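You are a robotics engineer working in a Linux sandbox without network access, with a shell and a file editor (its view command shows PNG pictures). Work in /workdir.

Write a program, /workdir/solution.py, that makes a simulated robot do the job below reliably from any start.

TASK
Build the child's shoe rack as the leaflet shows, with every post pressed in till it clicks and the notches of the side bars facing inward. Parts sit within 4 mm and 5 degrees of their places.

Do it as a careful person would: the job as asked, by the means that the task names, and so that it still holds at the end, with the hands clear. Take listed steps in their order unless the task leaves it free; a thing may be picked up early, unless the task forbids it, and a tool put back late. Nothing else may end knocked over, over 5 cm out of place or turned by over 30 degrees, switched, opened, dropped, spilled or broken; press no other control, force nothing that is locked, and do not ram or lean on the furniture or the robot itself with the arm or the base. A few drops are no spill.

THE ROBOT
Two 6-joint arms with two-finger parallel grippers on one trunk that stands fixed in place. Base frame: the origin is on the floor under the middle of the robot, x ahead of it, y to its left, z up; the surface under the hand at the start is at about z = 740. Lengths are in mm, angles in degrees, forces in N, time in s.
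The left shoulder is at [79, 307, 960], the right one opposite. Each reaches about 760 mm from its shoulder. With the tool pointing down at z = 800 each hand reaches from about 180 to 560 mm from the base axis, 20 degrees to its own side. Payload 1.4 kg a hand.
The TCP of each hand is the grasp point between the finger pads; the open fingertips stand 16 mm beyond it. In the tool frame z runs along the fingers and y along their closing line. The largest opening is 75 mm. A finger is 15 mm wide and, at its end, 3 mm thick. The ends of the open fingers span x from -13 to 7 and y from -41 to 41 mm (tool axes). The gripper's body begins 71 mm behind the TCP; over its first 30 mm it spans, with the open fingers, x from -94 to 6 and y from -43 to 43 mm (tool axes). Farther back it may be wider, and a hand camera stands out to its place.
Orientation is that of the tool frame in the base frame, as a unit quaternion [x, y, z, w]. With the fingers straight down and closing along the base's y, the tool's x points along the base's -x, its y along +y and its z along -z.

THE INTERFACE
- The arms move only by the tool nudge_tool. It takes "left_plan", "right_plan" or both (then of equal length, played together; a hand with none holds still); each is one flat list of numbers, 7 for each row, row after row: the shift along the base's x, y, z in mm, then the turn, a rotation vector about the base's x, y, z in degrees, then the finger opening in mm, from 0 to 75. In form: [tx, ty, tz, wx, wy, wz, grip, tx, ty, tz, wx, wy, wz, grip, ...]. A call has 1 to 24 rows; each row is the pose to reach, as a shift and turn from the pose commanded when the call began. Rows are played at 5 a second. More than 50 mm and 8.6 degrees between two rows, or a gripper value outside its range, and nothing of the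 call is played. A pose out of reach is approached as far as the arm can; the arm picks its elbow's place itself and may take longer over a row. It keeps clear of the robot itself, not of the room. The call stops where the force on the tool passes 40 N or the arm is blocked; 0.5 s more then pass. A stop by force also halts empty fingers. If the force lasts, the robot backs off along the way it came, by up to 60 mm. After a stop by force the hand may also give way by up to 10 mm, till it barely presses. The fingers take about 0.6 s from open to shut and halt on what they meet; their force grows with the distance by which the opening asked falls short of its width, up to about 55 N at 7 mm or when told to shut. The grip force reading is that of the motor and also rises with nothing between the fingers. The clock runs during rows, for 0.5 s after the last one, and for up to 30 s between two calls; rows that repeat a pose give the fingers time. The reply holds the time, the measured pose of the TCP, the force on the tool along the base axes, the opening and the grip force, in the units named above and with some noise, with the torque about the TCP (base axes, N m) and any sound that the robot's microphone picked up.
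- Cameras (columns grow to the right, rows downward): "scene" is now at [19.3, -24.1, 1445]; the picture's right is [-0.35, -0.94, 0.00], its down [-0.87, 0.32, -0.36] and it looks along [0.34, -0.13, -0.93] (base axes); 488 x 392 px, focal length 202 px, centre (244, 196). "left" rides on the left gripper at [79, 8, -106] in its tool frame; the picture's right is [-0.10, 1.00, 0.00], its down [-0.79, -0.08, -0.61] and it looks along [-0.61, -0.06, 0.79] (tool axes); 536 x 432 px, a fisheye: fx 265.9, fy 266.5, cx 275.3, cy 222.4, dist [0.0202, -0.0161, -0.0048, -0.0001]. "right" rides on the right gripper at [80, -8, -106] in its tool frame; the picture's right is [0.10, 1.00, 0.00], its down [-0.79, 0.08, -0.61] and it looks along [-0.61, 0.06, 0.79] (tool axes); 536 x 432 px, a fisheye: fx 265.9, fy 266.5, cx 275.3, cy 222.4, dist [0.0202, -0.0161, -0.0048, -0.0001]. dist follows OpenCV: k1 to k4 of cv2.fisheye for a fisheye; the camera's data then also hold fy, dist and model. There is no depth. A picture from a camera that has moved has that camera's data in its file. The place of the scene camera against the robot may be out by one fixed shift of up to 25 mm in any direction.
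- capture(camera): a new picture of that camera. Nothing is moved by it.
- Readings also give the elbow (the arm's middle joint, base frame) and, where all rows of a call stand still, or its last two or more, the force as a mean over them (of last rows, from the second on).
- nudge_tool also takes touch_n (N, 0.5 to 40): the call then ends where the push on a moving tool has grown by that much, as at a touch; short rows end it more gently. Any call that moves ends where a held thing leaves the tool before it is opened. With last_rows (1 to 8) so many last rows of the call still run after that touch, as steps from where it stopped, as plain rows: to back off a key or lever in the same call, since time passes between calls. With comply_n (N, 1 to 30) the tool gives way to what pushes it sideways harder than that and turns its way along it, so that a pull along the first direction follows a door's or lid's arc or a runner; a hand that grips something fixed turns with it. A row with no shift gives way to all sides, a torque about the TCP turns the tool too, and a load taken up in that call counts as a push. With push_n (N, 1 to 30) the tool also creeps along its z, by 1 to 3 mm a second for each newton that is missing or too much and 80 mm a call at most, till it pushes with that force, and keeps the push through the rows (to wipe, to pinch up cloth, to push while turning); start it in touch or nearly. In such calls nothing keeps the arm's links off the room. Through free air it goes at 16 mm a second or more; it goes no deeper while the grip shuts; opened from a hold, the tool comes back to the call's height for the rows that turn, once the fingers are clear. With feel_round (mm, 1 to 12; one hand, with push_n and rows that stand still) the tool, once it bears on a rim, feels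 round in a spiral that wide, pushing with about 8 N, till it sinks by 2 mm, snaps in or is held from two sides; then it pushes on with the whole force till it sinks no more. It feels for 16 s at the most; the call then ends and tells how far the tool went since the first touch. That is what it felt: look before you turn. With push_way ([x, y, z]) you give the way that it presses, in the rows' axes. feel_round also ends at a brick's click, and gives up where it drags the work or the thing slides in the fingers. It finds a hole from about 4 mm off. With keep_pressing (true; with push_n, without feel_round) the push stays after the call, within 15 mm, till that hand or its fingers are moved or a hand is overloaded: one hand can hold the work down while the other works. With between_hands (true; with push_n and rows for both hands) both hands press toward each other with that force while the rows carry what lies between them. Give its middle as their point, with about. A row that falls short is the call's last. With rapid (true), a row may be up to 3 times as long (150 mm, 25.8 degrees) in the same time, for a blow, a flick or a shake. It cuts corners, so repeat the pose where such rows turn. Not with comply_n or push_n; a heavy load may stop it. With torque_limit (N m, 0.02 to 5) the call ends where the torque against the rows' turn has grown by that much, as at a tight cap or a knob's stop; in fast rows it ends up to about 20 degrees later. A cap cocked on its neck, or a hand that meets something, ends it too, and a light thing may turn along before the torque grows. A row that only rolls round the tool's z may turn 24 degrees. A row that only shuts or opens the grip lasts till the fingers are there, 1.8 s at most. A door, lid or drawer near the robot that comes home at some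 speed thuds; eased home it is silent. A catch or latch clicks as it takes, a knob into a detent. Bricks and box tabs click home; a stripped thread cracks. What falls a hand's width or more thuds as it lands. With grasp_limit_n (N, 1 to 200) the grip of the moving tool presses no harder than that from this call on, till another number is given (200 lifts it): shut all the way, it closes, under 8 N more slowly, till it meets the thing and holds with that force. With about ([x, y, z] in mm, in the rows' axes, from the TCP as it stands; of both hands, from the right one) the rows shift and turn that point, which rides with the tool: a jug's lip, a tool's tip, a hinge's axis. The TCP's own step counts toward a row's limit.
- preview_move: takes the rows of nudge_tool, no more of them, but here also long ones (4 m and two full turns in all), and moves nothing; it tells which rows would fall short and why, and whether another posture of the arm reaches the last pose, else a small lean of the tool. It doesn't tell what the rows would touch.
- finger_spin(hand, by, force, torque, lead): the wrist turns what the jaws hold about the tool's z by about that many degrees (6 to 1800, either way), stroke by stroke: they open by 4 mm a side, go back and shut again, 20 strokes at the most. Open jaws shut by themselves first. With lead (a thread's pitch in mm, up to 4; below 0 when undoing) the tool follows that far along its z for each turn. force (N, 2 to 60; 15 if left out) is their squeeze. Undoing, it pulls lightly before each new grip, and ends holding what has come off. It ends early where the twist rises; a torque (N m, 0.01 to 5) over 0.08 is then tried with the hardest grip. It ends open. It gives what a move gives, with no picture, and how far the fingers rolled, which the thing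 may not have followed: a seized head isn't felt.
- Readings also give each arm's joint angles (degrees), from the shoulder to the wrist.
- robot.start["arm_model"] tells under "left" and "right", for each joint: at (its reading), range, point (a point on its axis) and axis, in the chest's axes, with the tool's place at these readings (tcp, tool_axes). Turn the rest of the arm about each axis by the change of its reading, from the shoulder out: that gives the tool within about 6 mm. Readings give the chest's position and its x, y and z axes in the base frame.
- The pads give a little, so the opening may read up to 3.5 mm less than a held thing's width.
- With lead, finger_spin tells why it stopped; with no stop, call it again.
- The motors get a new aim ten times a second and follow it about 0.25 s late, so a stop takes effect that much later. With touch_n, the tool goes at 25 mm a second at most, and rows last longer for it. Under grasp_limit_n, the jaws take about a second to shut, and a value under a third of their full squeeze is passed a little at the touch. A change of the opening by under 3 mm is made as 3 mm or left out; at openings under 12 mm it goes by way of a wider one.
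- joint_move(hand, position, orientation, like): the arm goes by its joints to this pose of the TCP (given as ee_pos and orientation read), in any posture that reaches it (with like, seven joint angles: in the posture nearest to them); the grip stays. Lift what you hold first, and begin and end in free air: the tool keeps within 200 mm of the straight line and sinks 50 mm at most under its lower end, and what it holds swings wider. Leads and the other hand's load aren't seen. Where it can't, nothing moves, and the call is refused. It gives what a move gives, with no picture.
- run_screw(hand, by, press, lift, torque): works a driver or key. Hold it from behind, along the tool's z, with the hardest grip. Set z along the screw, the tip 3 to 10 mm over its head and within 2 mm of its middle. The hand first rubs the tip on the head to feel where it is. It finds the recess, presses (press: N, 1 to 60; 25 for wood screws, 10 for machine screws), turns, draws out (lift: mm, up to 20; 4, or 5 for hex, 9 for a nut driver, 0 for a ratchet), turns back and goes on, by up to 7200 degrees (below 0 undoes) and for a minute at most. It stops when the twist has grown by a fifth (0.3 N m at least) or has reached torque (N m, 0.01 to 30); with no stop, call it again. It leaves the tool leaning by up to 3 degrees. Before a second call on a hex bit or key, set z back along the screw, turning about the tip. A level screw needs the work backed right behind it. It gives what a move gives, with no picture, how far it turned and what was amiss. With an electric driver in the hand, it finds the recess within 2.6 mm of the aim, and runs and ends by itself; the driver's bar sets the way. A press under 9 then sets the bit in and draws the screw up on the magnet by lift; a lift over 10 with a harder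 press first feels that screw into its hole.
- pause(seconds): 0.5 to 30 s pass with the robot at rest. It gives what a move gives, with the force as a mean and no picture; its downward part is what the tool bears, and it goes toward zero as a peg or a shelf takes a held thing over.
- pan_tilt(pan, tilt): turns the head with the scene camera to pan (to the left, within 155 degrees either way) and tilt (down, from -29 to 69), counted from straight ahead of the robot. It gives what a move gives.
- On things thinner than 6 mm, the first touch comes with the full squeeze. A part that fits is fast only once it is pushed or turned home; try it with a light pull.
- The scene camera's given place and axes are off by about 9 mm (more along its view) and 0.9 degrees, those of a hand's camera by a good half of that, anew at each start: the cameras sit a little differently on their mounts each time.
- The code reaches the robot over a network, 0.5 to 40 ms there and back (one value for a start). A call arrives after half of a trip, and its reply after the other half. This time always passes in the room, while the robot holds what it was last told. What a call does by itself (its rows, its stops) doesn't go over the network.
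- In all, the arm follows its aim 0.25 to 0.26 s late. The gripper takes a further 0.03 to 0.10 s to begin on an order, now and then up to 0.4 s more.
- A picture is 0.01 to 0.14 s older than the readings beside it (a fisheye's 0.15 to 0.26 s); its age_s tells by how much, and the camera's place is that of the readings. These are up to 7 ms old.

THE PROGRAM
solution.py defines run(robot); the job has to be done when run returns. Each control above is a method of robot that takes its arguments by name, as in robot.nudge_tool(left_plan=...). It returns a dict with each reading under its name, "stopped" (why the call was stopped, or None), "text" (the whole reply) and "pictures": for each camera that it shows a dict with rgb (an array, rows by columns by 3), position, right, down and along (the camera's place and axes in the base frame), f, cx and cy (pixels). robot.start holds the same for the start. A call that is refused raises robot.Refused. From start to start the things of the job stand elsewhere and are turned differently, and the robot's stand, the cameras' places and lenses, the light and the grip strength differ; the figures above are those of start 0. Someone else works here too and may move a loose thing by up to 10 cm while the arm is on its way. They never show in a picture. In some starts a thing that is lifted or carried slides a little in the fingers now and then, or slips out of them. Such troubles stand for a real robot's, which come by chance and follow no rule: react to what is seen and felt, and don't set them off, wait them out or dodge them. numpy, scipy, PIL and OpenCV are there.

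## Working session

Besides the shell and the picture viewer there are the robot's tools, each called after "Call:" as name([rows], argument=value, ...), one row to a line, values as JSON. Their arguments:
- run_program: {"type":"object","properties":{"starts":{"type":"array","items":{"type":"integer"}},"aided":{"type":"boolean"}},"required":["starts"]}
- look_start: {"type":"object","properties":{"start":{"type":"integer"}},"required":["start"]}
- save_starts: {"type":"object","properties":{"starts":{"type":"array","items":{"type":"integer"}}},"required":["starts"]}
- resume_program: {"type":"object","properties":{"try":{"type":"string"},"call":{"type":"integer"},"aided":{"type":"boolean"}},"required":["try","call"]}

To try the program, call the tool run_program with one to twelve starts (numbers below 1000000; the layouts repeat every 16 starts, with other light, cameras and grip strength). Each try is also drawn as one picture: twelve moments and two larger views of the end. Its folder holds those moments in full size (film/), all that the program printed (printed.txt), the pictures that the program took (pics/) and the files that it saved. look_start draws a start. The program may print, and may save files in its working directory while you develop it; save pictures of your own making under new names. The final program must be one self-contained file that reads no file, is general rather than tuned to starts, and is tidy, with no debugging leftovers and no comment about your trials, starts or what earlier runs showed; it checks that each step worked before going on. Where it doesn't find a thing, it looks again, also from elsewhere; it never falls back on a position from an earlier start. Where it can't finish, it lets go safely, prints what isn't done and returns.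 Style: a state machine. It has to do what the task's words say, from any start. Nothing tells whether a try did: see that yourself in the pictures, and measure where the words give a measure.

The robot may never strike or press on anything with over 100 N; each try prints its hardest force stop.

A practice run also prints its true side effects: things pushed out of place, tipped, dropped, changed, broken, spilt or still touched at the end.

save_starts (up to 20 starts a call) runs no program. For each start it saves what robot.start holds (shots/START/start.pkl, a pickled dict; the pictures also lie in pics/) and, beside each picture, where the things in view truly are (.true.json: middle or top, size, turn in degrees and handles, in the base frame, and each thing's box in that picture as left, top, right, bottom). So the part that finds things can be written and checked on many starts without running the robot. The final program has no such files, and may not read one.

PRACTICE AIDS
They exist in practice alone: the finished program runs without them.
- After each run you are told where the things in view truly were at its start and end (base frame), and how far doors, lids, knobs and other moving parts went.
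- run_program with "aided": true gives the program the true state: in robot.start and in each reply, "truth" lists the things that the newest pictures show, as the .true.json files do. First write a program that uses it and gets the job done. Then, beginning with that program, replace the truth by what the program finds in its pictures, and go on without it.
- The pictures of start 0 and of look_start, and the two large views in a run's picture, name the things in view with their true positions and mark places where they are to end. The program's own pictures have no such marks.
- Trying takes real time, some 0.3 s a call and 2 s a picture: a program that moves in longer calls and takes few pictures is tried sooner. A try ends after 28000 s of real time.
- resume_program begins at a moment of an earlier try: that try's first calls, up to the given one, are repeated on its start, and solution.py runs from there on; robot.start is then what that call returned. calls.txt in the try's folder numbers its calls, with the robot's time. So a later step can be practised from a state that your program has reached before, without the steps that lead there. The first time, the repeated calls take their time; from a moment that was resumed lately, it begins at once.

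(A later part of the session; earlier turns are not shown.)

Call:
run_program(starts=[216,218,213,215,220,224,227,230,233,237], aided=true)

```text
start 216: the program ran to its end; ended at 1211 s after 786 calls; force stops 0; side effects: none; picture: runs/033_start216/film.png
truly, at the start (base frame, mm): bottom shelf middle [409.0, 1.0, 753.0], turned -94.0 degrees; middle side bar middle [347.0, 482.0, 760.0], turned -41.0 degrees; middle side bar middle [367.0, 289.0, 760.0], turned -91.0 degrees; rack rail middle [424.0, -224.0, 758.0], turned -1.0 degrees; rack rail middle [424.0, -263.0, 758.0], turned -1.0 degrees; rack rail middle [423.0, -303.0, 758.0], turned -1.0 degrees; top side bar middle [364.0, 351.0, 759.0], turned -95.0 degrees; top side bar middle [589.0, 109.0, 759.0], turned -146.0 degrees; rack rail middle [422.0, -343.0, 758.0], turned -1.0 degrees; rack rail middle [422.0, -383.0, 758.0], turned -1.0 degrees; rack rail middle [421.0, -423.0, 758.0], turned -1.0 degrees; rack post middle [555.0, 410.0, 807.0], turned -103.0 degrees; rack post middle [544.0, 361.0, 807.0], turned -103.0 degrees; rack post middle [533.0, 312.0, 807.0], turned -103.0 degrees; rack post middle [522.0, 263.0, 807.0], turned -103.0 degrees; rack post middle [603.0, 399.0, 807.0], turned -103.0 degrees
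truly, at the end (base frame, mm): bottom shelf middle [409.0, 0.0, 753.0], turned -94.0 degrees; middle side bar middle [398.0, -154.0, 868.0], turned 86.0 degrees; middle side bar middle [421.0, 155.0, 868.0], turned -94.0 degrees; rack rail middle [409.0, -2.0, 996.0], turned 86.0 degrees; rack rail middle [370.0, 2.0, 874.0], turned 86.0 degrees; rack rail middle [369.0, 1.0, 996.0], turned 86.0 degrees; top side bar middle [398.0, -156.0, 989.0], turned 86.0 degrees; top side bar middle [421.0, 156.0, 989.0], turned -94.0 degrees; rack rail middle [450.0, -5.0, 996.0], turned 86.0 degrees; rack rail middle [449.0, -4.0, 874.0], turned 86.0 degrees; rack rail middle [409.0, 0.0, 874.0], turned 86.0 degrees; rack post middle [326.0, -149.0, 807.0], turned -169.0 degrees; rack post middle [349.0, 160.0, 807.0], turned -124.0 degrees; rack post middle [470.0, -159.0, 807.0], turned 131.0 degrees; rack post middle [326.0, -150.0, 929.0], turned -124.0 degrees; rack post middle [349.0, 161.0, 929.0], turned -64.0 degrees
lower far right post: stopped in row 6 (left hand): the arm was blocked; the commanded pose is now the measured one
lower near right post, fit: the post doesn't go in
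upper far left post, set_down: the left arm finds no free way
The rack is built.
calls 786 real 1820 {'preview_move': 90, 'preview_move n': 116, 'nudge_tool': 1252, 'nudge_tool n': 420, 'capture': 220, 'capture n': 132, 'pause': 142, 'pause n': 118}

start 218: the program ran to its end; ended at 1075 s after 636 calls; force stops 1, the hardest at 40 N; side effects: none; picture: runs/033_start218/film.png
truly, at the start (base frame, mm): bottom shelf middle [390.0, -49.0, 753.0], turned -93.0 degrees; middle side bar middle [278.0, 316.0, 760.0], turned 83.0 degrees; middle side bar middle [245.0, 111.0, 760.0], turned -7.0 degrees; rack rail middle [371.0, -322.0, 758.0], turned 0.0 degrees; rack rail middle [371.0, -362.0, 758.0], turned 0.0 degrees; rack rail middle [371.0, -402.0, 758.0], turned 0.0 degrees; top side bar middle [296.0, 254.0, 759.0], turned -88.0 degrees; top side bar middle [530.0, -5.0, 759.0], turned 174.0 degrees; rack rail middle [371.0, -442.0, 758.0], turned 0.0 degrees; rack rail middle [370.0, -482.0, 758.0], turned 0.0 degrees; rack rail middle [370.0, -522.0, 758.0], turned 0.0 degrees; rack post middle [471.0, 333.0, 807.0], turned -95.0 degrees; rack post middle [467.0, 283.0, 807.0], turned -95.0 degrees; rack post middle [463.0, 233.0, 807.0], turned -95.0 degrees; rack post middle [459.0, 183.0, 807.0], turned -95.0 degrees; rack post middle [521.0, 329.0, 807.0], turned -95.0 degrees
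truly, at the end (base frame, mm): bottom shelf middle [390.0, -49.0, 753.0], turned -93.0 degrees; middle side bar middle [383.0, -204.0, 868.0], turned 88.0 degrees; middle side bar middle [397.0, 106.0, 868.0], turned -92.0 degrees; rack rail middle [430.0, -51.0, 874.0], turned 87.0 degrees; rack rail middle [390.0, -49.0, 874.0], turned 87.0 degrees; rack rail middle [371.0, -403.0, 758.0], turned 0.0 degrees; top side bar middle [383.0, -204.0, 989.0], turned 88.0 degrees; top side bar middle [489.0, -20.0, 759.0], turned 178.0 degrees; rack rail middle [370.0, -443.0, 758.0], turned 0.0 degrees; rack rail middle [350.0, -47.0, 874.0], turned 87.0 degrees; rack rail middle [370.0, -523.0, 758.0], turned 0.0 degrees; rack post middle [311.0, -201.0, 807.0], turned 147.0 degrees; rack post middle [469.0, 102.0, 807.0], turned -78.0 degrees; rack post middle [325.0, 109.0, 807.0], turned -124.0 degrees; rack post middle [455.0, -207.0, 807.0], turned -62.0 degrees; rack post middle [325.0, 109.0, 929.0], turned -167.0 degrees
lower near right post, pick: stopped in row 3 (left hand): the force on the tool passed its limit at 40 N (the readings are from after the stop); the commanded pose is now the measured one
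right middle bar, pick: the middle bar is not where it was
upper near right post: stopped in row 6 (left hand): the arm was blocked; the commanded pose is now the measured one
left top bar, pick: stopped in row 7 (right hand): the held thing left the tool; the commanded pose is now the measured one
left top bar, recover: the top bar has slipped out of the fingers
left top bar, pick: the top bar has been moved
left top bar, choose: no hand can bring a top bar there
left top bar, choose: no hand can bring a top bar there
left top bar, choose: no hand can bring a top bar there
left top bar, choose: no hand can bring a top bar there
left top bar, choose: no hand can bring a top bar there
left top bar, choose: no hand can bring a top bar there
left top bar, choose: no hand can bring a top bar there
left top bar, choose: no hand can bring a top bar there
Not done: left top bar, upper far rail, upper middle rail, upper near rail
calls 636 real 1653 {'preview_move': 148, 'preview_move n': 102, 'nudge_tool': 994, 'nudge_tool n': 331, 'capture': 188, 'capture n': 108, 'pause': 117, 'pause n': 95}

start 213: the program ran to its end; ended at 596 s after 428 calls; force stops 0; side effects: none; picture: runs/033_start213/film.png
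truly, at the start (base frame, mm): bottom shelf middle [317.0, -78.0, 753.0], turned -106.0 degrees; middle side bar middle [240.0, 380.0, 760.0], turned 159.0 degrees; middle side bar middle [246.0, 206.0, 760.0], turned 90.0 degrees; rack rail middle [325.0, -309.0, 758.0], turned 0.0 degrees; rack rail middle [325.0, -349.0, 758.0], turned 0.0 degrees; rack rail middle [325.0, -389.0, 758.0], turned 0.0 degrees; top side bar middle [271.0, 262.0, 759.0], turned -94.0 degrees; top side bar middle [261.0, 150.0, 759.0], turned -85.0 degrees; rack rail middle [325.0, -429.0, 758.0], turned 0.0 degrees; rack rail middle [325.0, -469.0, 758.0], turned 0.0 degrees; rack rail middle [325.0, -509.0, 758.0], turned 0.0 degrees; rack post middle [458.0, 329.0, 807.0], turned -104.0 degrees; rack post middle [445.0, 280.0, 807.0], turned -104.0 degrees; rack post middle [433.0, 232.0, 807.0], turned -104.0 degrees; rack post middle [421.0, 183.0, 807.0], turned -104.0 degrees; rack post middle [506.0, 317.0, 807.0], turned -104.0 degrees
truly, at the end (base frame, mm): bottom shelf middle [317.0, -78.0, 753.0], turned -106.0 degrees; middle side bar middle [309.0, -183.0, 768.0], turned -16.0 degrees; middle side bar middle [361.0, 70.0, 868.0], turned -106.0 degrees; rack rail middle [325.0, -309.0, 758.0], turned 0.0 degrees; rack rail middle [325.0, -349.0, 758.0], turned 0.0 degrees; rack rail middle [325.0, -389.0, 758.0], turned 0.0 degrees; top side bar middle [271.0, 262.0, 759.0], turned -94.0 degrees; top side bar middle [261.0, 150.0, 759.0], turned -85.0 degrees; rack rail middle [325.0, -429.0, 758.0], turned 0.0 degrees; rack rail middle [325.0, -469.0, 758.0], turned 0.0 degrees; rack rail middle [325.0, -509.0, 758.0], turned 0.0 degrees; rack post middle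 [458.0, 327.0, 807.0], turned -103.0 degrees; rack post middle [205.0, -207.0, 807.0], turned -15.0 degrees; rack post middle [291.0, 91.0, 807.0], turned -121.0 degrees; rack post middle [430.0, 51.0, 807.0], turned -166.0 degrees; rack post middle [507.0, 315.0, 807.0], turned -103.0 degrees
right middle bar, fit: stopped in row 9 (right hand): the held thing left the tool; the commanded pose is now the measured one
right middle bar, recover: the middle bar has slipped out of the fingers
right middle bar, search: no middle bar is to be found
Not done: right middle bar, lower far rail, lower middle rail, lower near rail, upper far left post, upper far right post, upper near left post, upper near right post, left top bar, right top bar, upper far rail, upper middle rail, upper near rail
calls 428 real 908 {'preview_move': 71, 'preview_move n': 95, 'nudge_tool': 519, 'nudge_tool n': 175, 'capture': 147, 'capture n': 82, 'pause': 93, 'pause n': 76}

start 215: the program ran to its end; ended at 1112 s after 737 calls; force stops 1, the hardest at 40 N; side effects: none; picture: runs/033_start215/film.png
truly, at the start (base frame, mm): bottom shelf middle [424.0, -10.0, 753.0], turned -86.0 degrees; middle side bar middle [275.0, 436.0, 760.0], turned -180.0 degrees; middle side bar middle [320.0, 252.0, 760.0], turned 90.0 degrees; rack rail middle [272.0, -37.0, 746.0], turned -89.0 degrees; rack rail middle [375.0, -299.0, 758.0], turned 0.0 degrees; rack rail middle [375.0, -339.0, 758.0], turned 0.0 degrees; top side bar middle [301.0, 304.0, 759.0], turned -86.0 degrees; top side bar middle [332.0, 209.0, 759.0], turned 91.0 degrees; rack rail middle [375.0, -379.0, 758.0], turned 0.0 degrees; rack rail middle [375.0, -419.0, 758.0], turned 0.0 degrees;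 rack rail middle [375.0, -459.0, 758.0], turned 0.0 degrees; rack post middle [483.0, 396.0, 807.0], turned -95.0 degrees; rack post middle [478.0, 346.0, 807.0], turned -95.0 degrees; rack post middle [473.0, 297.0, 807.0], turned -95.0 degrees; rack post middle [468.0, 247.0, 807.0], turned -95.0 degrees; rack post middle [532.0, 391.0, 807.0], turned -95.0 degrees
truly, at the end (base frame, mm): bottom shelf middle [424.0, -10.0, 753.0], turned -86.0 degrees; middle side bar middle [434.0, -165.0, 868.0], turned 94.0 degrees; middle side bar middle [414.0, 145.0, 868.0], turned -87.0 degrees; rack rail middle [384.0, -13.0, 996.0], turned -86.0 degrees; rack rail middle [464.0, -8.0, 874.0], turned 94.0 degrees; rack rail middle [424.0, -11.0, 996.0], turned 94.0 degrees; top side bar middle [434.0, -165.0, 989.0], turned 94.0 degrees; top side bar middle [414.0, 145.0, 989.0], turned -87.0 degrees; rack rail middle [464.0, -8.0, 996.0], turned 94.0 degrees; rack rail middle [424.0, -11.0, 874.0], turned 94.0 degrees; rack rail middle [384.0, -14.0, 874.0], turned 94.0 degrees; rack post middle [362.0, -169.0, 807.0], turned 168.0 degrees; rack post middle [342.0, 140.0, 807.0], turned -131.0 degrees; rack post middle [506.0, -160.0, 807.0], turned 94.0 degrees; rack post middle [486.0, 149.0, 807.0], turned -71.0 degrees; rack post middle [362.0, -169.0, 929.0], turned -102.0 degrees
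upper middle rail, set_down: stopped in row 1 (right hand): the force on the tool passed its limit at 40 N (the readings are from after the stop); the commanded pose is now the measured one
The rack is built.
calls 737 real 1670 {'preview_move': 78, 'preview_move n': 119, 'nudge_tool': 1150, 'nudge_tool n': 385, 'capture': 211, 'capture n': 123, 'pause': 123, 'pause n': 110}

start 220: the program ran to its end; ended at 1022 s after 671 calls; force stops 0; side effects: none; picture: runs/033_start220/film.png
truly, at the start (base frame, mm): bottom shelf middle [351.0, 36.0, 753.0], turned 96.0 degrees; middle side bar middle [273.0, 462.0, 760.0], turned 21.0 degrees; middle side bar middle [236.0, 295.0, 760.0], turned 91.0 degrees; rack rail middle [316.0, -216.0, 758.0], turned 0.0 degrees; rack rail middle [316.0, -256.0, 758.0], turned 0.0 degrees; rack rail middle [316.0, -296.0, 758.0], turned 0.0 degrees; top side bar middle [257.0, 347.0, 759.0], turned -87.0 degrees; top side bar middle [270.0, 242.0, 759.0], turned 90.0 degrees; rack rail middle [316.0, -336.0, 758.0], turned 0.0 degrees; rack rail middle [316.0, -376.0, 758.0], turned 0.0 degrees; rack rail middle [315.0, -416.0, 758.0], turned 0.0 degrees; rack post middle [401.0, 416.0, 807.0], turned -90.0 degrees; rack post middle [402.0, 366.0, 807.0], turned -90.0 degrees; rack post middle [402.0, 316.0, 807.0], turned -90.0 degrees; rack post middle [402.0, 266.0, 807.0], turned -90.0 degrees; rack post middle [451.0, 416.0, 807.0], turned -90.0 degrees
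truly, at the end (base frame, mm): bottom shelf middle [351.0, 36.0, 753.0], turned 96.0 degrees; middle side bar middle [334.0, 190.0, 868.0], turned -84.0 degrees; middle side bar middle [367.0, -118.0, 868.0], turned 96.0 degrees; rack rail middle [351.0, 35.0, 874.0], turned 96.0 degrees; rack rail middle [391.0, 39.0, 874.0], turned 96.0 degrees; rack rail middle [310.0, 30.0, 996.0], turned 96.0 degrees; top side bar middle [367.0, -119.0, 989.0], turned 96.0 degrees; top side bar middle [334.0, 191.0, 989.0], turned -84.0 degrees; rack rail middle [350.0, 36.0, 996.0], turned 96.0 degrees; rack rail middle [311.0, 31.0, 874.0], turned 96.0 degrees; rack rail middle [390.0, 39.0, 996.0], turned 96.0 degrees; rack post middle [296.0, -125.0, 807.0], turned 142.0 degrees; rack post middle [262.0, 183.0, 807.0], turned 156.0 degrees; rack post middle [406.0, 198.0, 807.0], turned -129.0 degrees; rack post middle [439.0, -110.0, 807.0], turned -114.0 degrees; rack post middle [262.0, 183.0, 929.0], turned -113.0 degrees
lower far right post: stopped in row 6 (left hand): the arm was blocked; the commanded pose is now the measured one
The rack is built.
calls 671 real 1551 {'preview_move': 72, 'preview_move n': 113, 'nudge_tool': 1083, 'nudge_tool n': 353, 'capture': 190, 'capture n': 109, 'pause': 118, 'pause n': 96}

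start 224: the program ran to its end; ended at 1078 s after 716 calls; force stops 1, the hardest at 40 N; side effects: none; picture: runs/033_start224/film.png
truly, at the start (base frame, mm): bottom shelf middle [357.0, -115.0, 753.0], turned -89.0 degrees; middle side bar middle [251.0, 298.0, 760.0], turned -92.0 degrees; middle side bar middle [241.0, 139.0, 760.0], turned 96.0 degrees; rack rail middle [325.0, -359.0, 758.0], turned 0.0 degrees; rack rail middle [325.0, -399.0, 758.0], turned 0.0 degrees; rack rail middle [325.0, -439.0, 758.0], turned 0.0 degrees; top side bar middle [241.0, 204.0, 759.0], turned -85.0 degrees; top side bar middle [287.0, 86.0, 759.0], turned 88.0 degrees; rack rail middle [325.0, -479.0, 758.0], turned 0.0 degrees; rack rail middle [325.0, -519.0, 758.0], turned 0.0 degrees; rack rail middle [325.0, -559.0, 758.0], turned 0.0 degrees; rack post middle [415.0, 274.0, 807.0], turned -87.0 degrees; rack post middle [417.0, 224.0, 807.0], turned -87.0 degrees; rack post middle [420.0, 174.0, 807.0], turned -87.0 degrees; rack post middle [422.0, 124.0, 807.0], turned -87.0 degrees; rack post middle [464.0, 276.0, 807.0], turned -87.0 degrees
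truly, at the end (base frame, mm): bottom shelf middle [357.0, -115.0, 753.0], turned -89.0 degrees; middle side bar middle [354.0, 40.0, 868.0], turned -89.0 degrees; middle side bar middle [360.0, -271.0, 868.0], turned 91.0 degrees; rack rail middle [397.0, -114.0, 874.0], turned 91.0 degrees; rack rail middle [317.0, -115.0, 874.0], turned 91.0 degrees; rack rail middle [317.0, -116.0, 996.0], turned 91.0 degrees; top side bar middle [355.0, 41.0, 989.0], turned -89.0 degrees; top side bar middle [360.0, -271.0, 989.0], turned 91.0 degrees; rack rail middle [357.0, -118.0, 996.0], turned 91.0 degrees; rack rail middle [357.0, -114.0, 874.0], turned 91.0 degrees; rack rail middle [397.0, -116.0, 996.0], turned 91.0 degrees; rack post middle [282.0, 39.0, 807.0], turned -89.0 degrees; rack post middle [288.0, -271.0, 807.0], turned -28.0 degrees; rack post middle [432.0, -269.0, 807.0], turned -89.0 degrees; rack post middle [282.0, 39.0, 929.0], turned -149.0 degrees; rack post middle [288.0, -272.0, 929.0], turned -74.0 degrees
lower near left post, fit: the post and its seat are not seen well enough
lower middle rail, set_down: stopped in row 1 (right hand): the force on the tool passed its limit at 40 N (the readings are from after the stop); the commanded pose is now the measured one
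The rack is built.
calls 716 real 1606 {'preview_move': 70, 'preview_move n': 118, 'nudge_tool': 1135, 'nudge_tool n': 379, 'capture': 187, 'capture n': 116, 'pause': 128, 'pause n': 103}

start 227: the program ran to its end; ended at 1145 s after 731 calls; force stops 1, the hardest at 40 N; side effects: none; picture: runs/033_start227/film.png
truly, at the start (base frame, mm): bottom shelf middle [451.0, -72.0, 753.0], turned -100.0 degrees; middle side bar middle [449.0, 381.0, 760.0], turned 29.0 degrees; middle side bar middle [415.0, 199.0, 760.0], turned 97.0 degrees; rack rail middle [475.0, -309.0, 758.0], turned 0.0 degrees; rack rail middle [475.0, -349.0, 758.0], turned 0.0 degrees; rack rail middle [475.0, -389.0, 758.0], turned 0.0 degrees; top side bar middle [677.0, 175.0, 759.0], turned -10.0 degrees; top side bar middle [414.0, 143.0, 759.0], turned 88.0 degrees; rack rail middle [475.0, -429.0, 758.0], turned 0.0 degrees; rack rail middle [475.0, -469.0, 758.0], turned 0.0 degrees; rack rail middle [475.0, -509.0, 758.0], turned 0.0 degrees; rack post middle [560.0, 310.0, 807.0], turned -92.0 degrees; rack post middle [558.0, 260.0, 807.0], turned -92.0 degrees; rack post middle [556.0, 210.0, 807.0], turned -92.0 degrees; rack post middle [554.0, 160.0, 807.0], turned -92.0 degrees; rack post middle [609.0, 308.0, 807.0], turned -92.0 degrees
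truly, at the end (base frame, mm): bottom shelf middle [451.0, -72.0, 753.0], turned -100.0 degrees; middle side bar middle [480.0, 80.0, 868.0], turned -100.0 degrees; middle side bar middle [423.0, -225.0, 868.0], turned 80.0 degrees; rack rail middle [412.0, -65.0, 996.0], turned 79.0 degrees; rack rail middle [491.0, -81.0, 874.0], turned 80.0 degrees; rack rail middle [451.0, -75.0, 996.0], turned 79.0 degrees; top side bar middle [480.0, 80.0, 989.0], turned -100.0 degrees; top side bar middle [423.0, -226.0, 989.0], turned 80.0 degrees; rack rail middle [490.0, -81.0, 996.0], turned 79.0 degrees; rack rail middle [451.0, -74.0, 874.0], turned 79.0 degrees; rack rail middle [413.0, -66.0, 874.0], turned 80.0 degrees; rack post middle [550.0, 67.0, 807.0], turned -55.0 degrees; rack post middle [408.0, 93.0, 807.0], turned -130.0 degrees; rack post middle [353.0, -212.0, 807.0], turned -130.0 degrees; rack post middle [494.0, -238.0, 807.0], turned -40.0 degrees; rack post middle [551.0, 67.0, 929.0], turned -99.0 degrees
lower near right post: stopped in row 6 (left hand): the arm was blocked; the commanded pose is now the measured one
right top bar, fit: the top bar doesn't go in
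left top bar, pick: the fingers have not closed on the top bar as expected
left top bar, pick: the fingers have not closed on the top bar as expected
upper middle rail, set_down: stopped in row 1 (right hand): the force on the tool passed its limit at 40 N (the readings are from after the stop); the commanded pose is now the measured one
The rack is built.
calls 731 real 1773 {'preview_move': 90, 'preview_move n': 107, 'nudge_tool': 1211, 'nudge_tool n': 385, 'capture': 216, 'capture n': 127, 'pause': 137, 'pause n': 112}

start 230: the program ran to its end; ended at 1066 s after 708 calls; force stops 1, the hardest at 40 N; side effects: none; picture: runs/033_start230/film.png
truly, at the start (base frame, mm): bottom shelf middle [494.0, 57.0, 753.0], turned -91.0 degrees; middle side bar middle [428.0, 493.0, 760.0], turned 84.0 degrees; middle side bar middle [331.0, 82.0, 760.0], turned 167.0 degrees; rack rail middle [475.0, -159.0, 758.0], turned 0.0 degrees; rack rail middle [475.0, -199.0, 758.0], turned 0.0 degrees; rack rail middle [475.0, -239.0, 758.0], turned 0.0 degrees; top side bar middle [393.0, 428.0, 759.0], turned -97.0 degrees; top side bar middle [399.0, 326.0, 759.0], turned -64.0 degrees; rack rail middle [475.0, -279.0, 758.0], turned 0.0 degrees; rack rail middle [475.0, -319.0, 758.0], turned 0.0 degrees; rack rail middle [475.0, -359.0, 758.0], turned 0.0 degrees; rack post middle [571.0, 427.0, 807.0], turned -90.0 degrees; rack post middle [571.0, 377.0, 807.0], turned -90.0 degrees; rack post middle [571.0, 327.0, 807.0], turned -90.0 degrees; rack post middle [571.0, 277.0, 807.0], turned -90.0 degrees; rack post middle [621.0, 427.0, 807.0], turned -90.0 degrees
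truly, at the end (base frame, mm): bottom shelf middle [494.0, 57.0, 753.0], turned -91.0 degrees; middle side bar middle [490.0, -98.0, 868.0], turned 89.0 degrees; middle side bar middle [498.0, 212.0, 868.0], turned -92.0 degrees; rack rail middle [494.0, 57.0, 996.0], turned 88.0 degrees; rack rail middle [494.0, 56.0, 874.0], turned 88.0 degrees; rack rail middle [453.0, 55.0, 996.0], turned 88.0 degrees; top side bar middle [498.0, 213.0, 989.0], turned -92.0 degrees; top side bar middle [489.0, -100.0, 989.0], turned 89.0 degrees; rack rail middle [534.0, 55.0, 996.0], turned 88.0 degrees; rack rail middle [454.0, 57.0, 874.0], turned 88.0 degrees; rack rail middle [533.0, 55.0, 874.0], turned 88.0 degrees; rack post middle [418.0, -96.0, 807.0], turned -106.0 degrees; rack post middle [426.0, 214.0, 807.0], turned -90.0 degrees; rack post middle [562.0, -100.0, 807.0], turned 177.0 degrees; rack post middle [570.0, 210.0, 807.0], turned -61.0 degrees; rack post middle [570.0, 210.0, 929.0], turned -31.0 degrees
lower middle rail, set_down: stopped in row 1 (right hand): the force on the tool passed its limit at 40 N (the readings are from after the stop); the commanded pose is now the measured one
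upper far right post, fit: the post or the shelf has moved
The rack is built.
calls 708 real 1677 {'preview_move': 73, 'preview_move n': 103, 'nudge_tool': 1158, 'nudge_tool n': 372, 'capture': 209, 'capture n': 123, 'pause': 138, 'pause n': 110}

start 233: the program ran to its end; ended at 1066 s after 696 calls; force stops 0; side effects: none; picture: runs/033_start233/film.png
truly, at the start (base frame, mm): bottom shelf middle [429.0, -1.0, 753.0], turned -74.0 degrees; middle side bar middle [442.0, 485.0, 760.0], turned -170.0 degrees; middle side bar middle [345.0, 290.0, 760.0], turned 93.0 degrees; rack rail middle [413.0, -225.0, 758.0], turned 0.0 degrees; rack rail middle [413.0, -265.0, 758.0], turned 0.0 degrees; rack rail middle [413.0, -305.0, 758.0], turned 0.0 degrees; top side bar middle [380.0, 359.0, 759.0], turned -86.0 degrees; top side bar middle [344.0, 240.0, 759.0], turned 90.0 degrees; rack rail middle [413.0, -345.0, 758.0], turned 0.0 degrees; rack rail middle [413.0, -385.0, 758.0], turned 0.0 degrees; rack rail middle [412.0, -425.0, 758.0], turned 0.0 degrees; rack post middle [536.0, 411.0, 807.0], turned -96.0 degrees; rack post middle [530.0, 361.0, 807.0], turned -96.0 degrees; rack post middle [525.0, 312.0, 807.0], turned -96.0 degrees; rack post middle [520.0, 262.0, 807.0], turned -96.0 degrees; rack post middle [585.0, 406.0, 807.0], turned -96.0 degrees
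truly, at the end (base frame, mm): bottom shelf middle [429.0, -1.0, 753.0], turned -74.0 degrees; middle side bar middle [386.0, 148.0, 868.0], turned -74.0 degrees; middle side bar middle [471.0, -151.0, 868.0], turned 106.0 degrees; rack rail middle [430.0, -4.0, 996.0], turned 106.0 degrees; rack rail middle [429.0, -1.0, 874.0], turned 106.0 degrees; rack rail middle [391.0, -15.0, 996.0], turned 106.0 degrees; top side bar middle [386.0, 150.0, 989.0], turned -74.0 degrees; top side bar middle [471.0, -152.0, 989.0], turned 106.0 degrees; rack rail middle [468.0, 7.0, 996.0], turned 106.0 degrees; rack rail middle [467.0, 10.0, 874.0], turned 106.0 degrees; rack rail middle [391.0, -13.0, 874.0], turned 106.0 degrees; rack post middle [401.0, -170.0, 807.0], turned -164.0 degrees; rack post middle [317.0, 129.0, 807.0], turned -134.0 degrees; rack post middle [540.0, -131.0, 807.0], turned 91.0 degrees; rack post middle [456.0, 168.0, 807.0], turned -89.0 degrees; rack post middle [402.0, -171.0, 929.0], turned -119.0 degrees
lower far right post, fit: the post or the shelf has moved
upper near right post: stopped in row 9 (left hand): the arm was blocked; the commanded pose is now the measured one
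The rack is built.
calls 696 real 1632 {'preview_move': 74, 'preview_move n': 108, 'nudge_tool': 1134, 'nudge_tool n': 369, 'capture': 198, 'capture n': 116, 'pause': 127, 'pause n': 103}

start 237: the program ran to its end; ended at 1077 s after 701 calls; force stops 0; side effects: none; picture: runs/033_start237/film.png
truly, at the start (base frame, mm): bottom shelf middle [487.0, -35.0, 753.0], turned -91.0 degrees; middle side bar middle [409.0, 396.0, 760.0], turned -98.0 degrees; middle side bar middle [417.0, 204.0, 760.0], turned 98.0 degrees; rack rail middle [471.0, -276.0, 758.0], turned -1.0 degrees; rack rail middle [470.0, -316.0, 758.0], turned -1.0 degrees; rack rail middle [469.0, -356.0, 758.0], turned -1.0 degrees; top side bar middle [387.0, 326.0, 759.0], turned -88.0 degrees; top side bar middle [347.0, -8.0, 759.0], turned -16.0 degrees; rack rail middle [468.0, -396.0, 758.0], turned -1.0 degrees; rack rail middle [467.0, -436.0, 758.0], turned -1.0 degrees; rack rail middle [466.0, -476.0, 758.0], turned -1.0 degrees; rack post middle [556.0, 348.0, 807.0], turned -76.0 degrees; rack post middle [568.0, 300.0, 807.0], turned -76.0 degrees; rack post middle [580.0, 251.0, 807.0], turned -76.0 degrees; rack post middle [592.0, 202.0, 807.0], turned -76.0 degrees; rack post middle [605.0, 360.0, 807.0], turned -76.0 degrees
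truly, at the end (base frame, mm): bottom shelf middle [487.0, -35.0, 753.0], turned -91.0 degrees; middle side bar middle [490.0, 120.0, 868.0], turned -91.0 degrees; middle side bar middle [484.0, -191.0, 868.0], turned 89.0 degrees; rack rail middle [527.0, -38.0, 996.0], turned 89.0 degrees; rack rail middle [527.0, -36.0, 874.0], turned 89.0 degrees; rack rail middle [447.0, -36.0, 996.0], turned 89.0 degrees; top side bar middle [491.0, 120.0, 989.0], turned -91.0 degrees; top side bar middle [484.0, -192.0, 989.0], turned 89.0 degrees; rack rail middle [487.0, -37.0, 996.0], turned 89.0 degrees; rack rail middle [447.0, -34.0, 874.0], turned 89.0 degrees; rack rail middle [487.0, -34.0, 874.0], turned 89.0 degrees; rack post middle [562.0, 118.0, 807.0], turned -47.0 degrees; rack post middle [556.0, -191.0, 807.0], turned 134.0 degrees; rack post middle [418.0, 121.0, 807.0], turned -76.0 degrees; rack post middle [412.0, -189.0, 807.0], turned -31.0 degrees; rack post middle [562.0, 118.0, 929.0], turned -91.0 degrees
lower near right post: stopped in row 6 (left hand): the arm was blocked; the commanded pose is now the measured one
upper near right post: stopped in row 6 (left hand): the arm was blocked; the commanded pose is now the measured one
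The rack is built.
calls 701 real 1580 {'preview_move': 66, 'preview_move n': 110, 'nudge_tool': 1105, 'nudge_tool n': 368, 'capture': 198, 'capture n': 118, 'pause': 126, 'pause n': 105}
```

View /workdir/runs/033_start213/film.png

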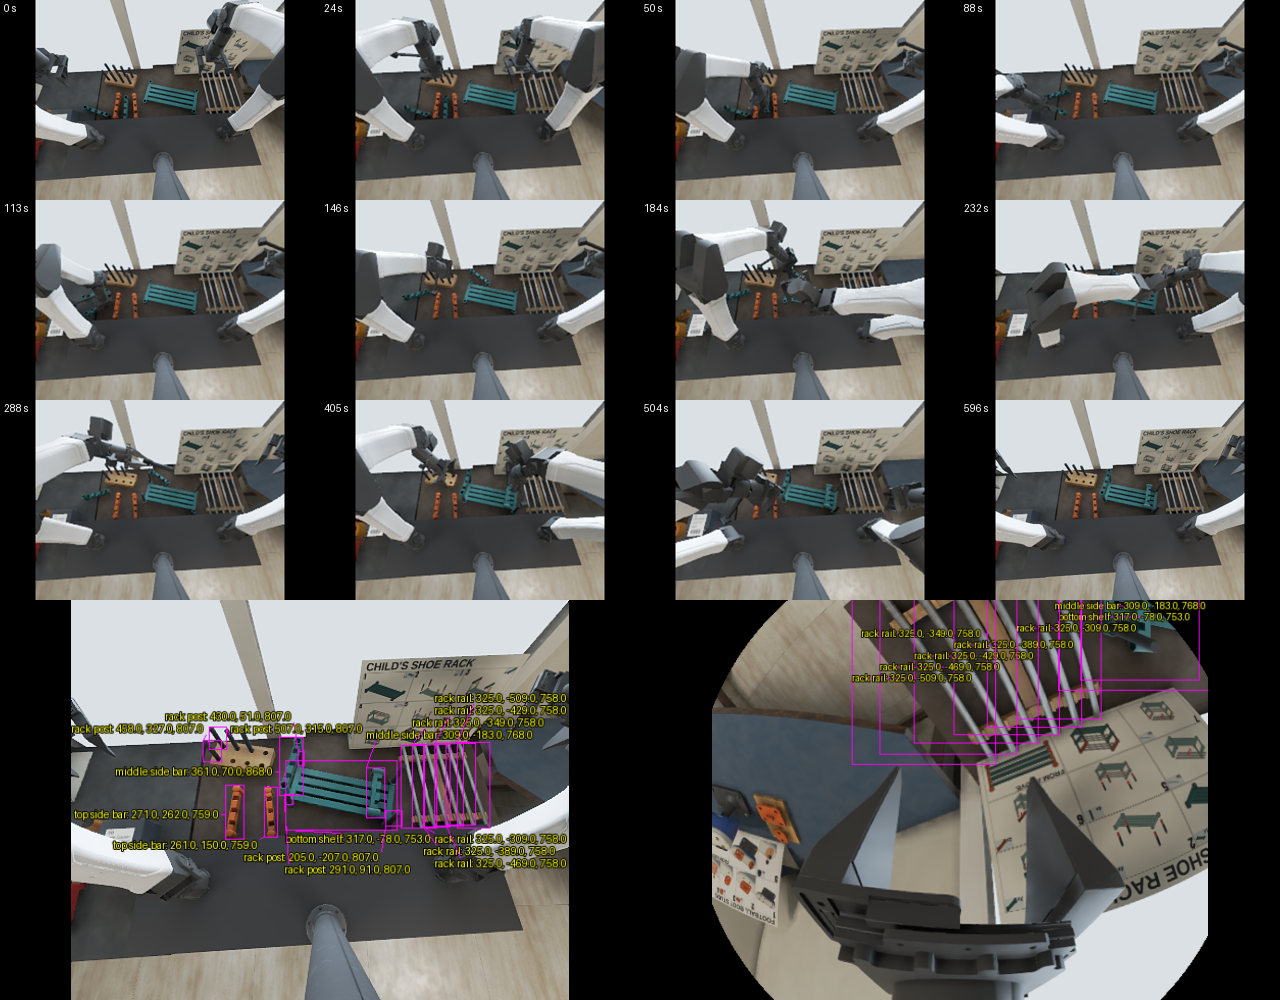

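```bash
cd /workdir && grep -n "right middle bar" runs/033_start213/trace.txt | head -20; awk '/fit: right middle bar/{f=1} f' runs/033_start213/trace.txt | cut -c1-260 | head -70; cat dev/common.py; cat dev/t119.py
```

```text
261:#264 pick: right middle bar ('right', 2.2, array([435.6, -35.5, 761.6]), array([ 0.3,  0.4, -0.9]))
268:#273 carry: right middle bar 
269:#273 fit: right middle bar ('right', 0.1, array([ 235.2, -219. ,  870.6]), array([ 0.5, -0.1, -0.9]))
272:#275 recover: right middle bar 
274:#275 recover: right middle bar 
276:#276 choose: right middle bar 
277:#276 review: right middle bar 
281:#281 choose: right middle bar 
282:#281 search: right middle bar 
285:#285 choose: right middle bar 
286:#285 search: right middle bar 
289:#289 choose: right middle bar 
290:#289 search: right middle bar 
293:#293 choose: right middle bar 
294:#293 search: right middle bar 
297:#297 choose: right middle bar 
298:#297 search: right middle bar 
301:#301 choose: right middle bar 
302:#301 search: right middle bar 
305:#305 choose: right middle bar 
#273 fit: right middle bar ('right', 0.1, array([ 235.2, -219. ,  870.6]), array([ 0.5, -0.1, -0.9]))
      #275 t=398 right 17 rows [ 302.8 -156.4  940.2] F [-0.3  0.2  0.2] w 0.0 stopped in row 9 (right hand): the held thing left the tool; the commanded pose is now the measured one
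  TROUBLE stopped in row 9 (right hand): the held thing left the tool; the commanded pose is now the measured one
#275 recover: right middle bar 
  TROUBLE the middle bar has slipped out of the fingers
#275 recover: right middle bar 
      #276 t=399 right 2 rows [ 302.9 -156.6  940.2] F [-0.1 -0.3  0.4] w 36.0 
#276 choose: right middle bar 
#276 review: right middle bar 
      #278 t=404 left 24 rows [340.1 146.2 929.6] F [-0.7  0.4  2.6] w 74.5 
      #279 t=405 left 1 rows [340.2 145.9 929.6] F [-0.2  0.4  1.7] w 74.5 
    look #280 left 0.4s known 20 sh0:99/255 mi11:90/154 to13:100/121 po4:91/62 po3:77/62 po5:53/80 ra15:74/44 po7:55/55 | shelf [-10.3  -1.4  -0.2]
#281 choose: right middle bar 
#281 search: right middle bar 
      #283 t=409 right 8 rows [ 309.7 -180.4  976.5] F [-4.4 -1.8 -3.3] w 74.9 
    look #284 right 0.4s known 20 sh0:89/434 mi11:94/108 ra2:95/93 to13:100/27 po1:97/30 po5:64/84 po7:46/80 ra20:96/82 po3:73/58 ra19:99/69 ra18:85/75 ra17:98/80 po4:53/49 ra16:99/82 po8:92/27 ra15:95/79 | shelf [-9.9 -1.8 -0.2]
#285 choose: right middle bar 
#285 search: right middle bar 
      #287 t=415 right 20 rows [ 327.8 -161.   957.9] F [ 0.3 -0.1  1.6] w 74.9 
    look #288 right 0.8s known 20 sh0:87/355 ra2:100/29 po7:28/78 po5:51/84 ra20:87/65 ra19:78/39 ra18:60/20 | shelf [-9.8 -1.7 -0.2]
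#289 choose: right middle bar 
#289 search: right middle bar 
      #291 t=420 right 9 rows [ 232.4 -178.9  961.9] F [1.6 2.1 2. ] w 74.9 
    look #292 right 0.7s known 20 sh0:86/381 to13:97/128 to14:98/115 mi11:94/96 po1:91/33 po5:51/84 po7:45/84 po4:52/62 po6:80/24 po10:105/14 | shelf [-9.8 -1.6 -0.2]
#293 choose: right middle bar 
#293 search: right middle bar 
      #295 t=425 right 11 rows [ 378.5 -108.1  987.7] F [-4.5 -2.4 -2.3] w 74.9 
    look #296 right 0.5s known 20 sh0:94/331 mi11:89/128 to13:99/86 to14:100/86 ra2:92/26 po1:91/56 po7:44/84 po4:69/58 po3:64/58 po6:85/55 po10:107/50 po8:80/35 ra20:105/41 ra19:105/35 ra18:104/20 | shelf [-9.8 -1.6 -0.2]
#297 choose: right middle bar 
#297 search: right middle bar 
      #299 t=430 right 15 rows [ 309.8 -168.4  957.6] F [2.9 2.5 1.7] w 74.9 
    look #300 right 0.4s known 20 sh0:78/250 ra2:90/87 po5:65/84 po7:44/84 ra19:97/84 ra18:82/82 ra17:91/73 ra16:98/68 ra15:96/60 ra20:93/84 | shelf [-9.7 -1.7 -0.2]
#301 choose: right middle bar 
#301 search: right middle bar 
      #303 t=435 right 11 rows [ 260.7 -173.1  972.2] F [2.6 1.1 2.7] w 74.9 
    look #304 right 0.5s known 20 sh0:86/425 mi11:94/104 ra2:92/100 po1:93/29 to13:100/16 po5:60/84 po7:52/84 ra20:95/95 po3:68/60 ra19:101/81 ra18:84/84 po4:38/22 po8:113/30 ra16:92/91 ra15:91/87 ra17:90/87 | shelf [-9.7 -1.7 -0.2]
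#305 choose: right middle bar 
#305 search: right middle bar 
      #307 t=439 right 12 rows [262.1 -56.6 929.3] F [-2.3 -2.2 -1.8] w 74.9 
    look #308 right 0.3s known 20 sh0:87/386 mi11:98/128 po4:41/50 po3:70/53 | shelf [-9.7 -1.7 -0.2]
#309 choose: right middle bar 
#309 search: right middle bar 
      #311 t=444 right 11 rows [335.5 -70.5 930.8] F [-2.8 -4.4 -1.6] w 74.9 
    look #312 right 0.5s known 20 sh0:84/385 mi11:99/94 ra2:70/96 po3:75/57 po7:54/84 po5:45/27 po8:98/23 ra17:97/77 ra16:98/76 ra15:85/73 ra18:71/62 ra19:96/61 ra20:91/59 | shelf [-9.6 -1.6 -0.2]
#313 choose: right middle bar 
#313 search: right middle bar 
      #315 t=451 right 24 rows [ 316.1 -318.6  975.9] F [3.1 1.3 1.8] w 74.9 
      #316 t=452 right 3 rows [ 316.9 -322.5  975.4] F [4.  1.7 1.8] w 74.9 
    look #317 right 0.8s known 20 sh0:84/345 to13:98/127 ra2:95/57 to14:94/48 po7:71/84 ra19:95/98 ra20:92/99 ra17:95/30 ra18:90/68 po5:54/36 po4:52/51 | shelf [-9.6 -1.6 -0.2]
#318 choose: right middle bar 
#318 search: right middle bar 
      #320 t=458 left 18 rows [ 206.   137.1 1007.7] F [ 1.4 -0.1  2.3] w 74.5 
    look #321 left 0.5s known 20 sh0:90/188 to13:96/124 mi11:97/90 to14:100/48 ra2:66/29 po1:99/72 po4:87/58 po8:115/81 po9:119/80 po10:119/80 po5:59/84 ra20:91/46 po3:70/45 po6:117/37 ra15:86/40 | shelf [-9.6 -1.6 -0.2]
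#322 choose: right middle bar 
#322 search: right middle bar 
      #324 t=462 right 7 rows [ 269.1 -293.   946. ] F [ 3.6 -0.2  0.5] w 74.9 
    look #325 right 0.6s known 20 sh0:81/421 to13:93/105 mi11:98/108 to14:95/101 po1:92/59 po7:45/84 po5:76/84 po4:55/64 po6:71/42 po3:68/18 | shelf [-9.5 -1.4 -0.2]
#326 choose: right middle bar 
#326 search: right middle bar 
      #328 t=467 right 12 rows [ 295.1 -507.6  969.5] F [-3.8  3.3 -1.1] w 74.9 
    look #329 right 0.5s known 20 ra2:96/129 sh0:63/111 to13:96/23 ra17:83/99 ra18:98/99 ra19:97/87 ra20:89/80 po5:76/84 ra15:94/85 ra16:93/86 | shelf [-9.7 -1.5 -0.2]
#330 choose: right middle bar 
#330 search: right middle bar 
      #332 t=472 right 10 rows [ 264.5 -493.   953.6] F [ 2.7 -2.5  2.4] w 74.9 
    look #333 right 0.4s known 20 sh0:72/72 ra2:98/91 po7:60/84 ra16:91/80 ra15:93/79 ra17:77/79 ra18:95/80 ra19:89/80 ra20:84/77 | shelf [-9.7 -1.5 -0.2]
#334 choose: right middle bar 
#334 search: right middle bar 
      #336 t=478 right 18 rows [ 320.1 -260.8  932.1] F [-3.1  0.  -1.1] w 74.9 
    look #337 right 1.2s known 20 sh0:80/369 to13:90/105 to14:91/102 mi11:94/89 po1:98/49 po7:72/82 po5:55/84 po4:48/64 po3:54/41 ra20:57/15 po8:91/20 | shelf [-9.7 -1.5 -0.2]
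#338 choose: right middle bar 
import sys,pickle,subprocess,importlib,time,json,os
sys.path[:0]=['/workdir','/workdir/dev']
subprocess.run([sys.executable,'/workdir/build.py','/workdir/dev/lib.py','/workdir/dev/snap.py'],check=True)
from lib import *
import lib
from mont import mont
np.set_printoptions(precision=2,suppress=True,linewidth=200)
def overlay(sight,view,things=None,s=2,fits=None):
    b=sight.belief; img=cv2.resize((255*(view.rgb/255)**.8)[:,:,::-1].astype(np.uint8),None,fx=s,fy=s,interpolation=cv2.INTER_CUBIC)
    for t in things or b.known():
        X=inv(b.camera(view.name))@b.where(t); P,o=sight.outline(view,t.kind,X,sight.surroundings(view.name,[t]))
        for u in (view.pixels(apply(X,P))+.5)*s-.5: cv2.circle(img,tuple(np.round(u*16).astype(int)),14,(255,0,255),-1,cv2.LINE_AA,4)
        if t.kind in BARS:
            u=(view.pixels(apply(X,[[0,0,34],[22,0,34]]))*s).astype(int); cv2.line(img,tuple(u[0]),tuple(u[1]),(0,255,255),2)
        if fits and fits.get(t):
            u=(view.pixels(apply(X,P.mean(0) if len(P) else np.zeros(3)))*s).astype(int); cv2.putText(img,'%d'%(100*fits[t].share),tuple(u),0,.5,(0,255,0),1)
    return img
NAMES={'bottom shelf':SHELF,'rack post':POST,'rack rail':RAIL,'middle side bar':MIDDLE_BAR,'top side bar':TOP_BAR}
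def errors(b,truth):
    out=[]
    for tr in truth:
        k=NAMES.get(tr['name']); c=[t for t in b.known() if t.kind is k]
        if k is None: continue
        if not c: out.append((tr['name'],None,None)); continue
        d=[apply(b.where(t),k.shape.ball[:3]*(k is not SHELF)+[0,0,13*(k is SHELF)])-tr['centre'] for t in c]; i=np.argmin(norm(np.array(d)))
        out.append((tr['name'],d[i],c[i]))
    return out
import glob
def folder(run):
    r,_,s=str(run).partition('.'); return glob.glob(f'/workdir/runs/{int(r):03d}_start{s or "*"}')[0]
ST=pickle.load(open('/workdir/shots/0/start.pkl','rb')); FIELDS={}
def snap(run,n,kind='look'):
    f=glob.glob(f'{folder(run)}/snaps/{kind}{n:03d}*.pkl') if kind=='look' else glob.glob(f'{folder(run)}/snaps/state{n:03d}_{kind}.pkl')
    job=load_obj(f[0])
    if not FIELDS: FIELDS.update(Planner(job.belief,job.room,job.sight,ST).fields)
    job.planner.fields=FIELDS
    job.folder=os.path.dirname(os.path.dirname(f[0])); return job
def picture(folder,n):
    looks=sorted(glob.glob(f'{folder}/snaps/look*.pkl')); pics=sorted((f for f in glob.glob(f'{folder}/pics/*.png') if 'scene' not in f and '/000_' not in f),key=lambda f:int(os.path.basename(f).split('_')[0]))
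    f=pics[len(pics)-len(looks)+looks.index(f'{folder}/snaps/look{n:03d}.pkl')]; p=json.load(open(f[:-4]+'.json')); p['rgb']=cv2.imread(f)[:,:,::-1]; return f[:-4].split('_')[-1],p
import re
def events(f):
    return sorted(glob.glob(f+'/snaps/look*.pkl')+glob.glob(f+'/snaps/state*.pkl'),key=lambda x:(int(re.findall(r'\d{3,}',os.path.basename(x))[0]),os.path.getmtime(x)))
def number(a): return int(re.findall(r'\d{3,}',os.path.basename(a))[0])
def truth_of(f,n): return pickle.load(open(f'{f}/snaps/truth{n:03d}.pkl','rb'))
def true_shelves(f):
    """look number -> true shelf pose, refined by the built parts"""
    seats=[s for st in leaflet() for s in st if s.kind is not RAIL and s.pose[2,3]<120]; groups={}; key=None; keys={}
    for a in sorted(glob.glob(f+'/snaps/truth*.pkl'),key=number):
        t=pickle.load(open(a,'rb')); s=next((x for x in t if x['name']=='bottom shelf'),None)
        if s: key=(s['centre'][0],s['centre'][1],s['yaw'])
        keys[number(a)]=key
        if key: groups.setdefault(key,set()).update((x['name'],*x['centre']) for x in t if x['tilt'] in(0,180) and x['name'] in('rack post','middle side bar'))
    out={}
    for key,items in groups.items():
        S=at(key[0],key[1],740)@turn('z',key[2]+(180 if np.sin(key[2]*DEG)<0 else 0)); A=[np.zeros(2)]; B=[np.zeros(2)]
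        for name,*c in items:
            p=apply(inv(S),c)
            for s in seats:
                if NAMES[name] is s.kind and norm(p[:2]-s.pose[:2,3])<3 and abs(p[2]-(67 if s.kind is POST else 128))<1: A.append(s.pose[:2,3]); B.append(p[:2])
        A,B=np.array(A),np.array(B); J=np.zeros((len(A),2,3)); J[:,0,0]=J[:,1,1]=1; J[:,0,2]=-A[:,1]; J[:,1,2]=A[:,0]
        J=np.vstack([J.reshape(-1,3),[0,0,1/DEG]]); x=np.linalg.lstsq(J,np.r_[(B-A).ravel(),0],rcond=None)[0]; out[key]=S@at(x[0],x[1])@turn('z',x[2]/DEG)
    return {n:out.get(k) for n,k in keys.items()}
def middle(kind,T): return apply(T,kind.shape.ball[:3])
from common import *
from t62 import replay
ims=[]
for a in sys.argv[1:]:
    run,ns=a.split(':')
    for n in map(int,ns.split(',')):
        job,v,F=replay(run,n); im=overlay(job.sight,v,fits=F,s=1.5); cv2.putText(im,f'{run}:{n}{v.name[0]}',(5,15),0,.5,(0,255,255),1); ims.append(im)
mont(ims,'/workdir/v/a.png',2,1)
```

```bash
cd /workdir && python dev/t119.py 33.213:284,288,292,304 && python - <<'E'
import pickle
t=pickle.load(open('/workdir/runs/033_start213/snaps/truth288.pkl','rb'))
for x in t:
    if 'bar' in x['name']: print({k:v for k,v in x.items() if k!='box'})
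E
```

```text
{'name': 'middle side bar', 'centre': [309.0, -183.0, 768.0], 'size': [25.0, 170.0, 40.0], 'yaw': -16.0, 'tilt': 90, 'foot_top_z': [753.0, 783.0]}
{'name': 'middle side bar', 'centre': [361.0, 70.0, 868.0], 'size': [25.0, 170.0, 40.0], 'yaw': -106.0, 'tilt': 0, 'foot_top_z': [848.0, 888.0]}
{'name': 'top side bar', 'centre': [271.0, 262.0, 759.0], 'size': [25.0, 170.0, 38.0], 'yaw': -94.0, 'tilt': 0, 'foot_top_z': [740.0, 778.0]}
{'name': 'top side bar', 'centre': [261.0, 150.0, 759.0], 'size': [25.0, 170.0, 38.0], 'yaw': -85.0, 'tilt': 0, 'foot_top_z': [740.0, 778.0]}
```

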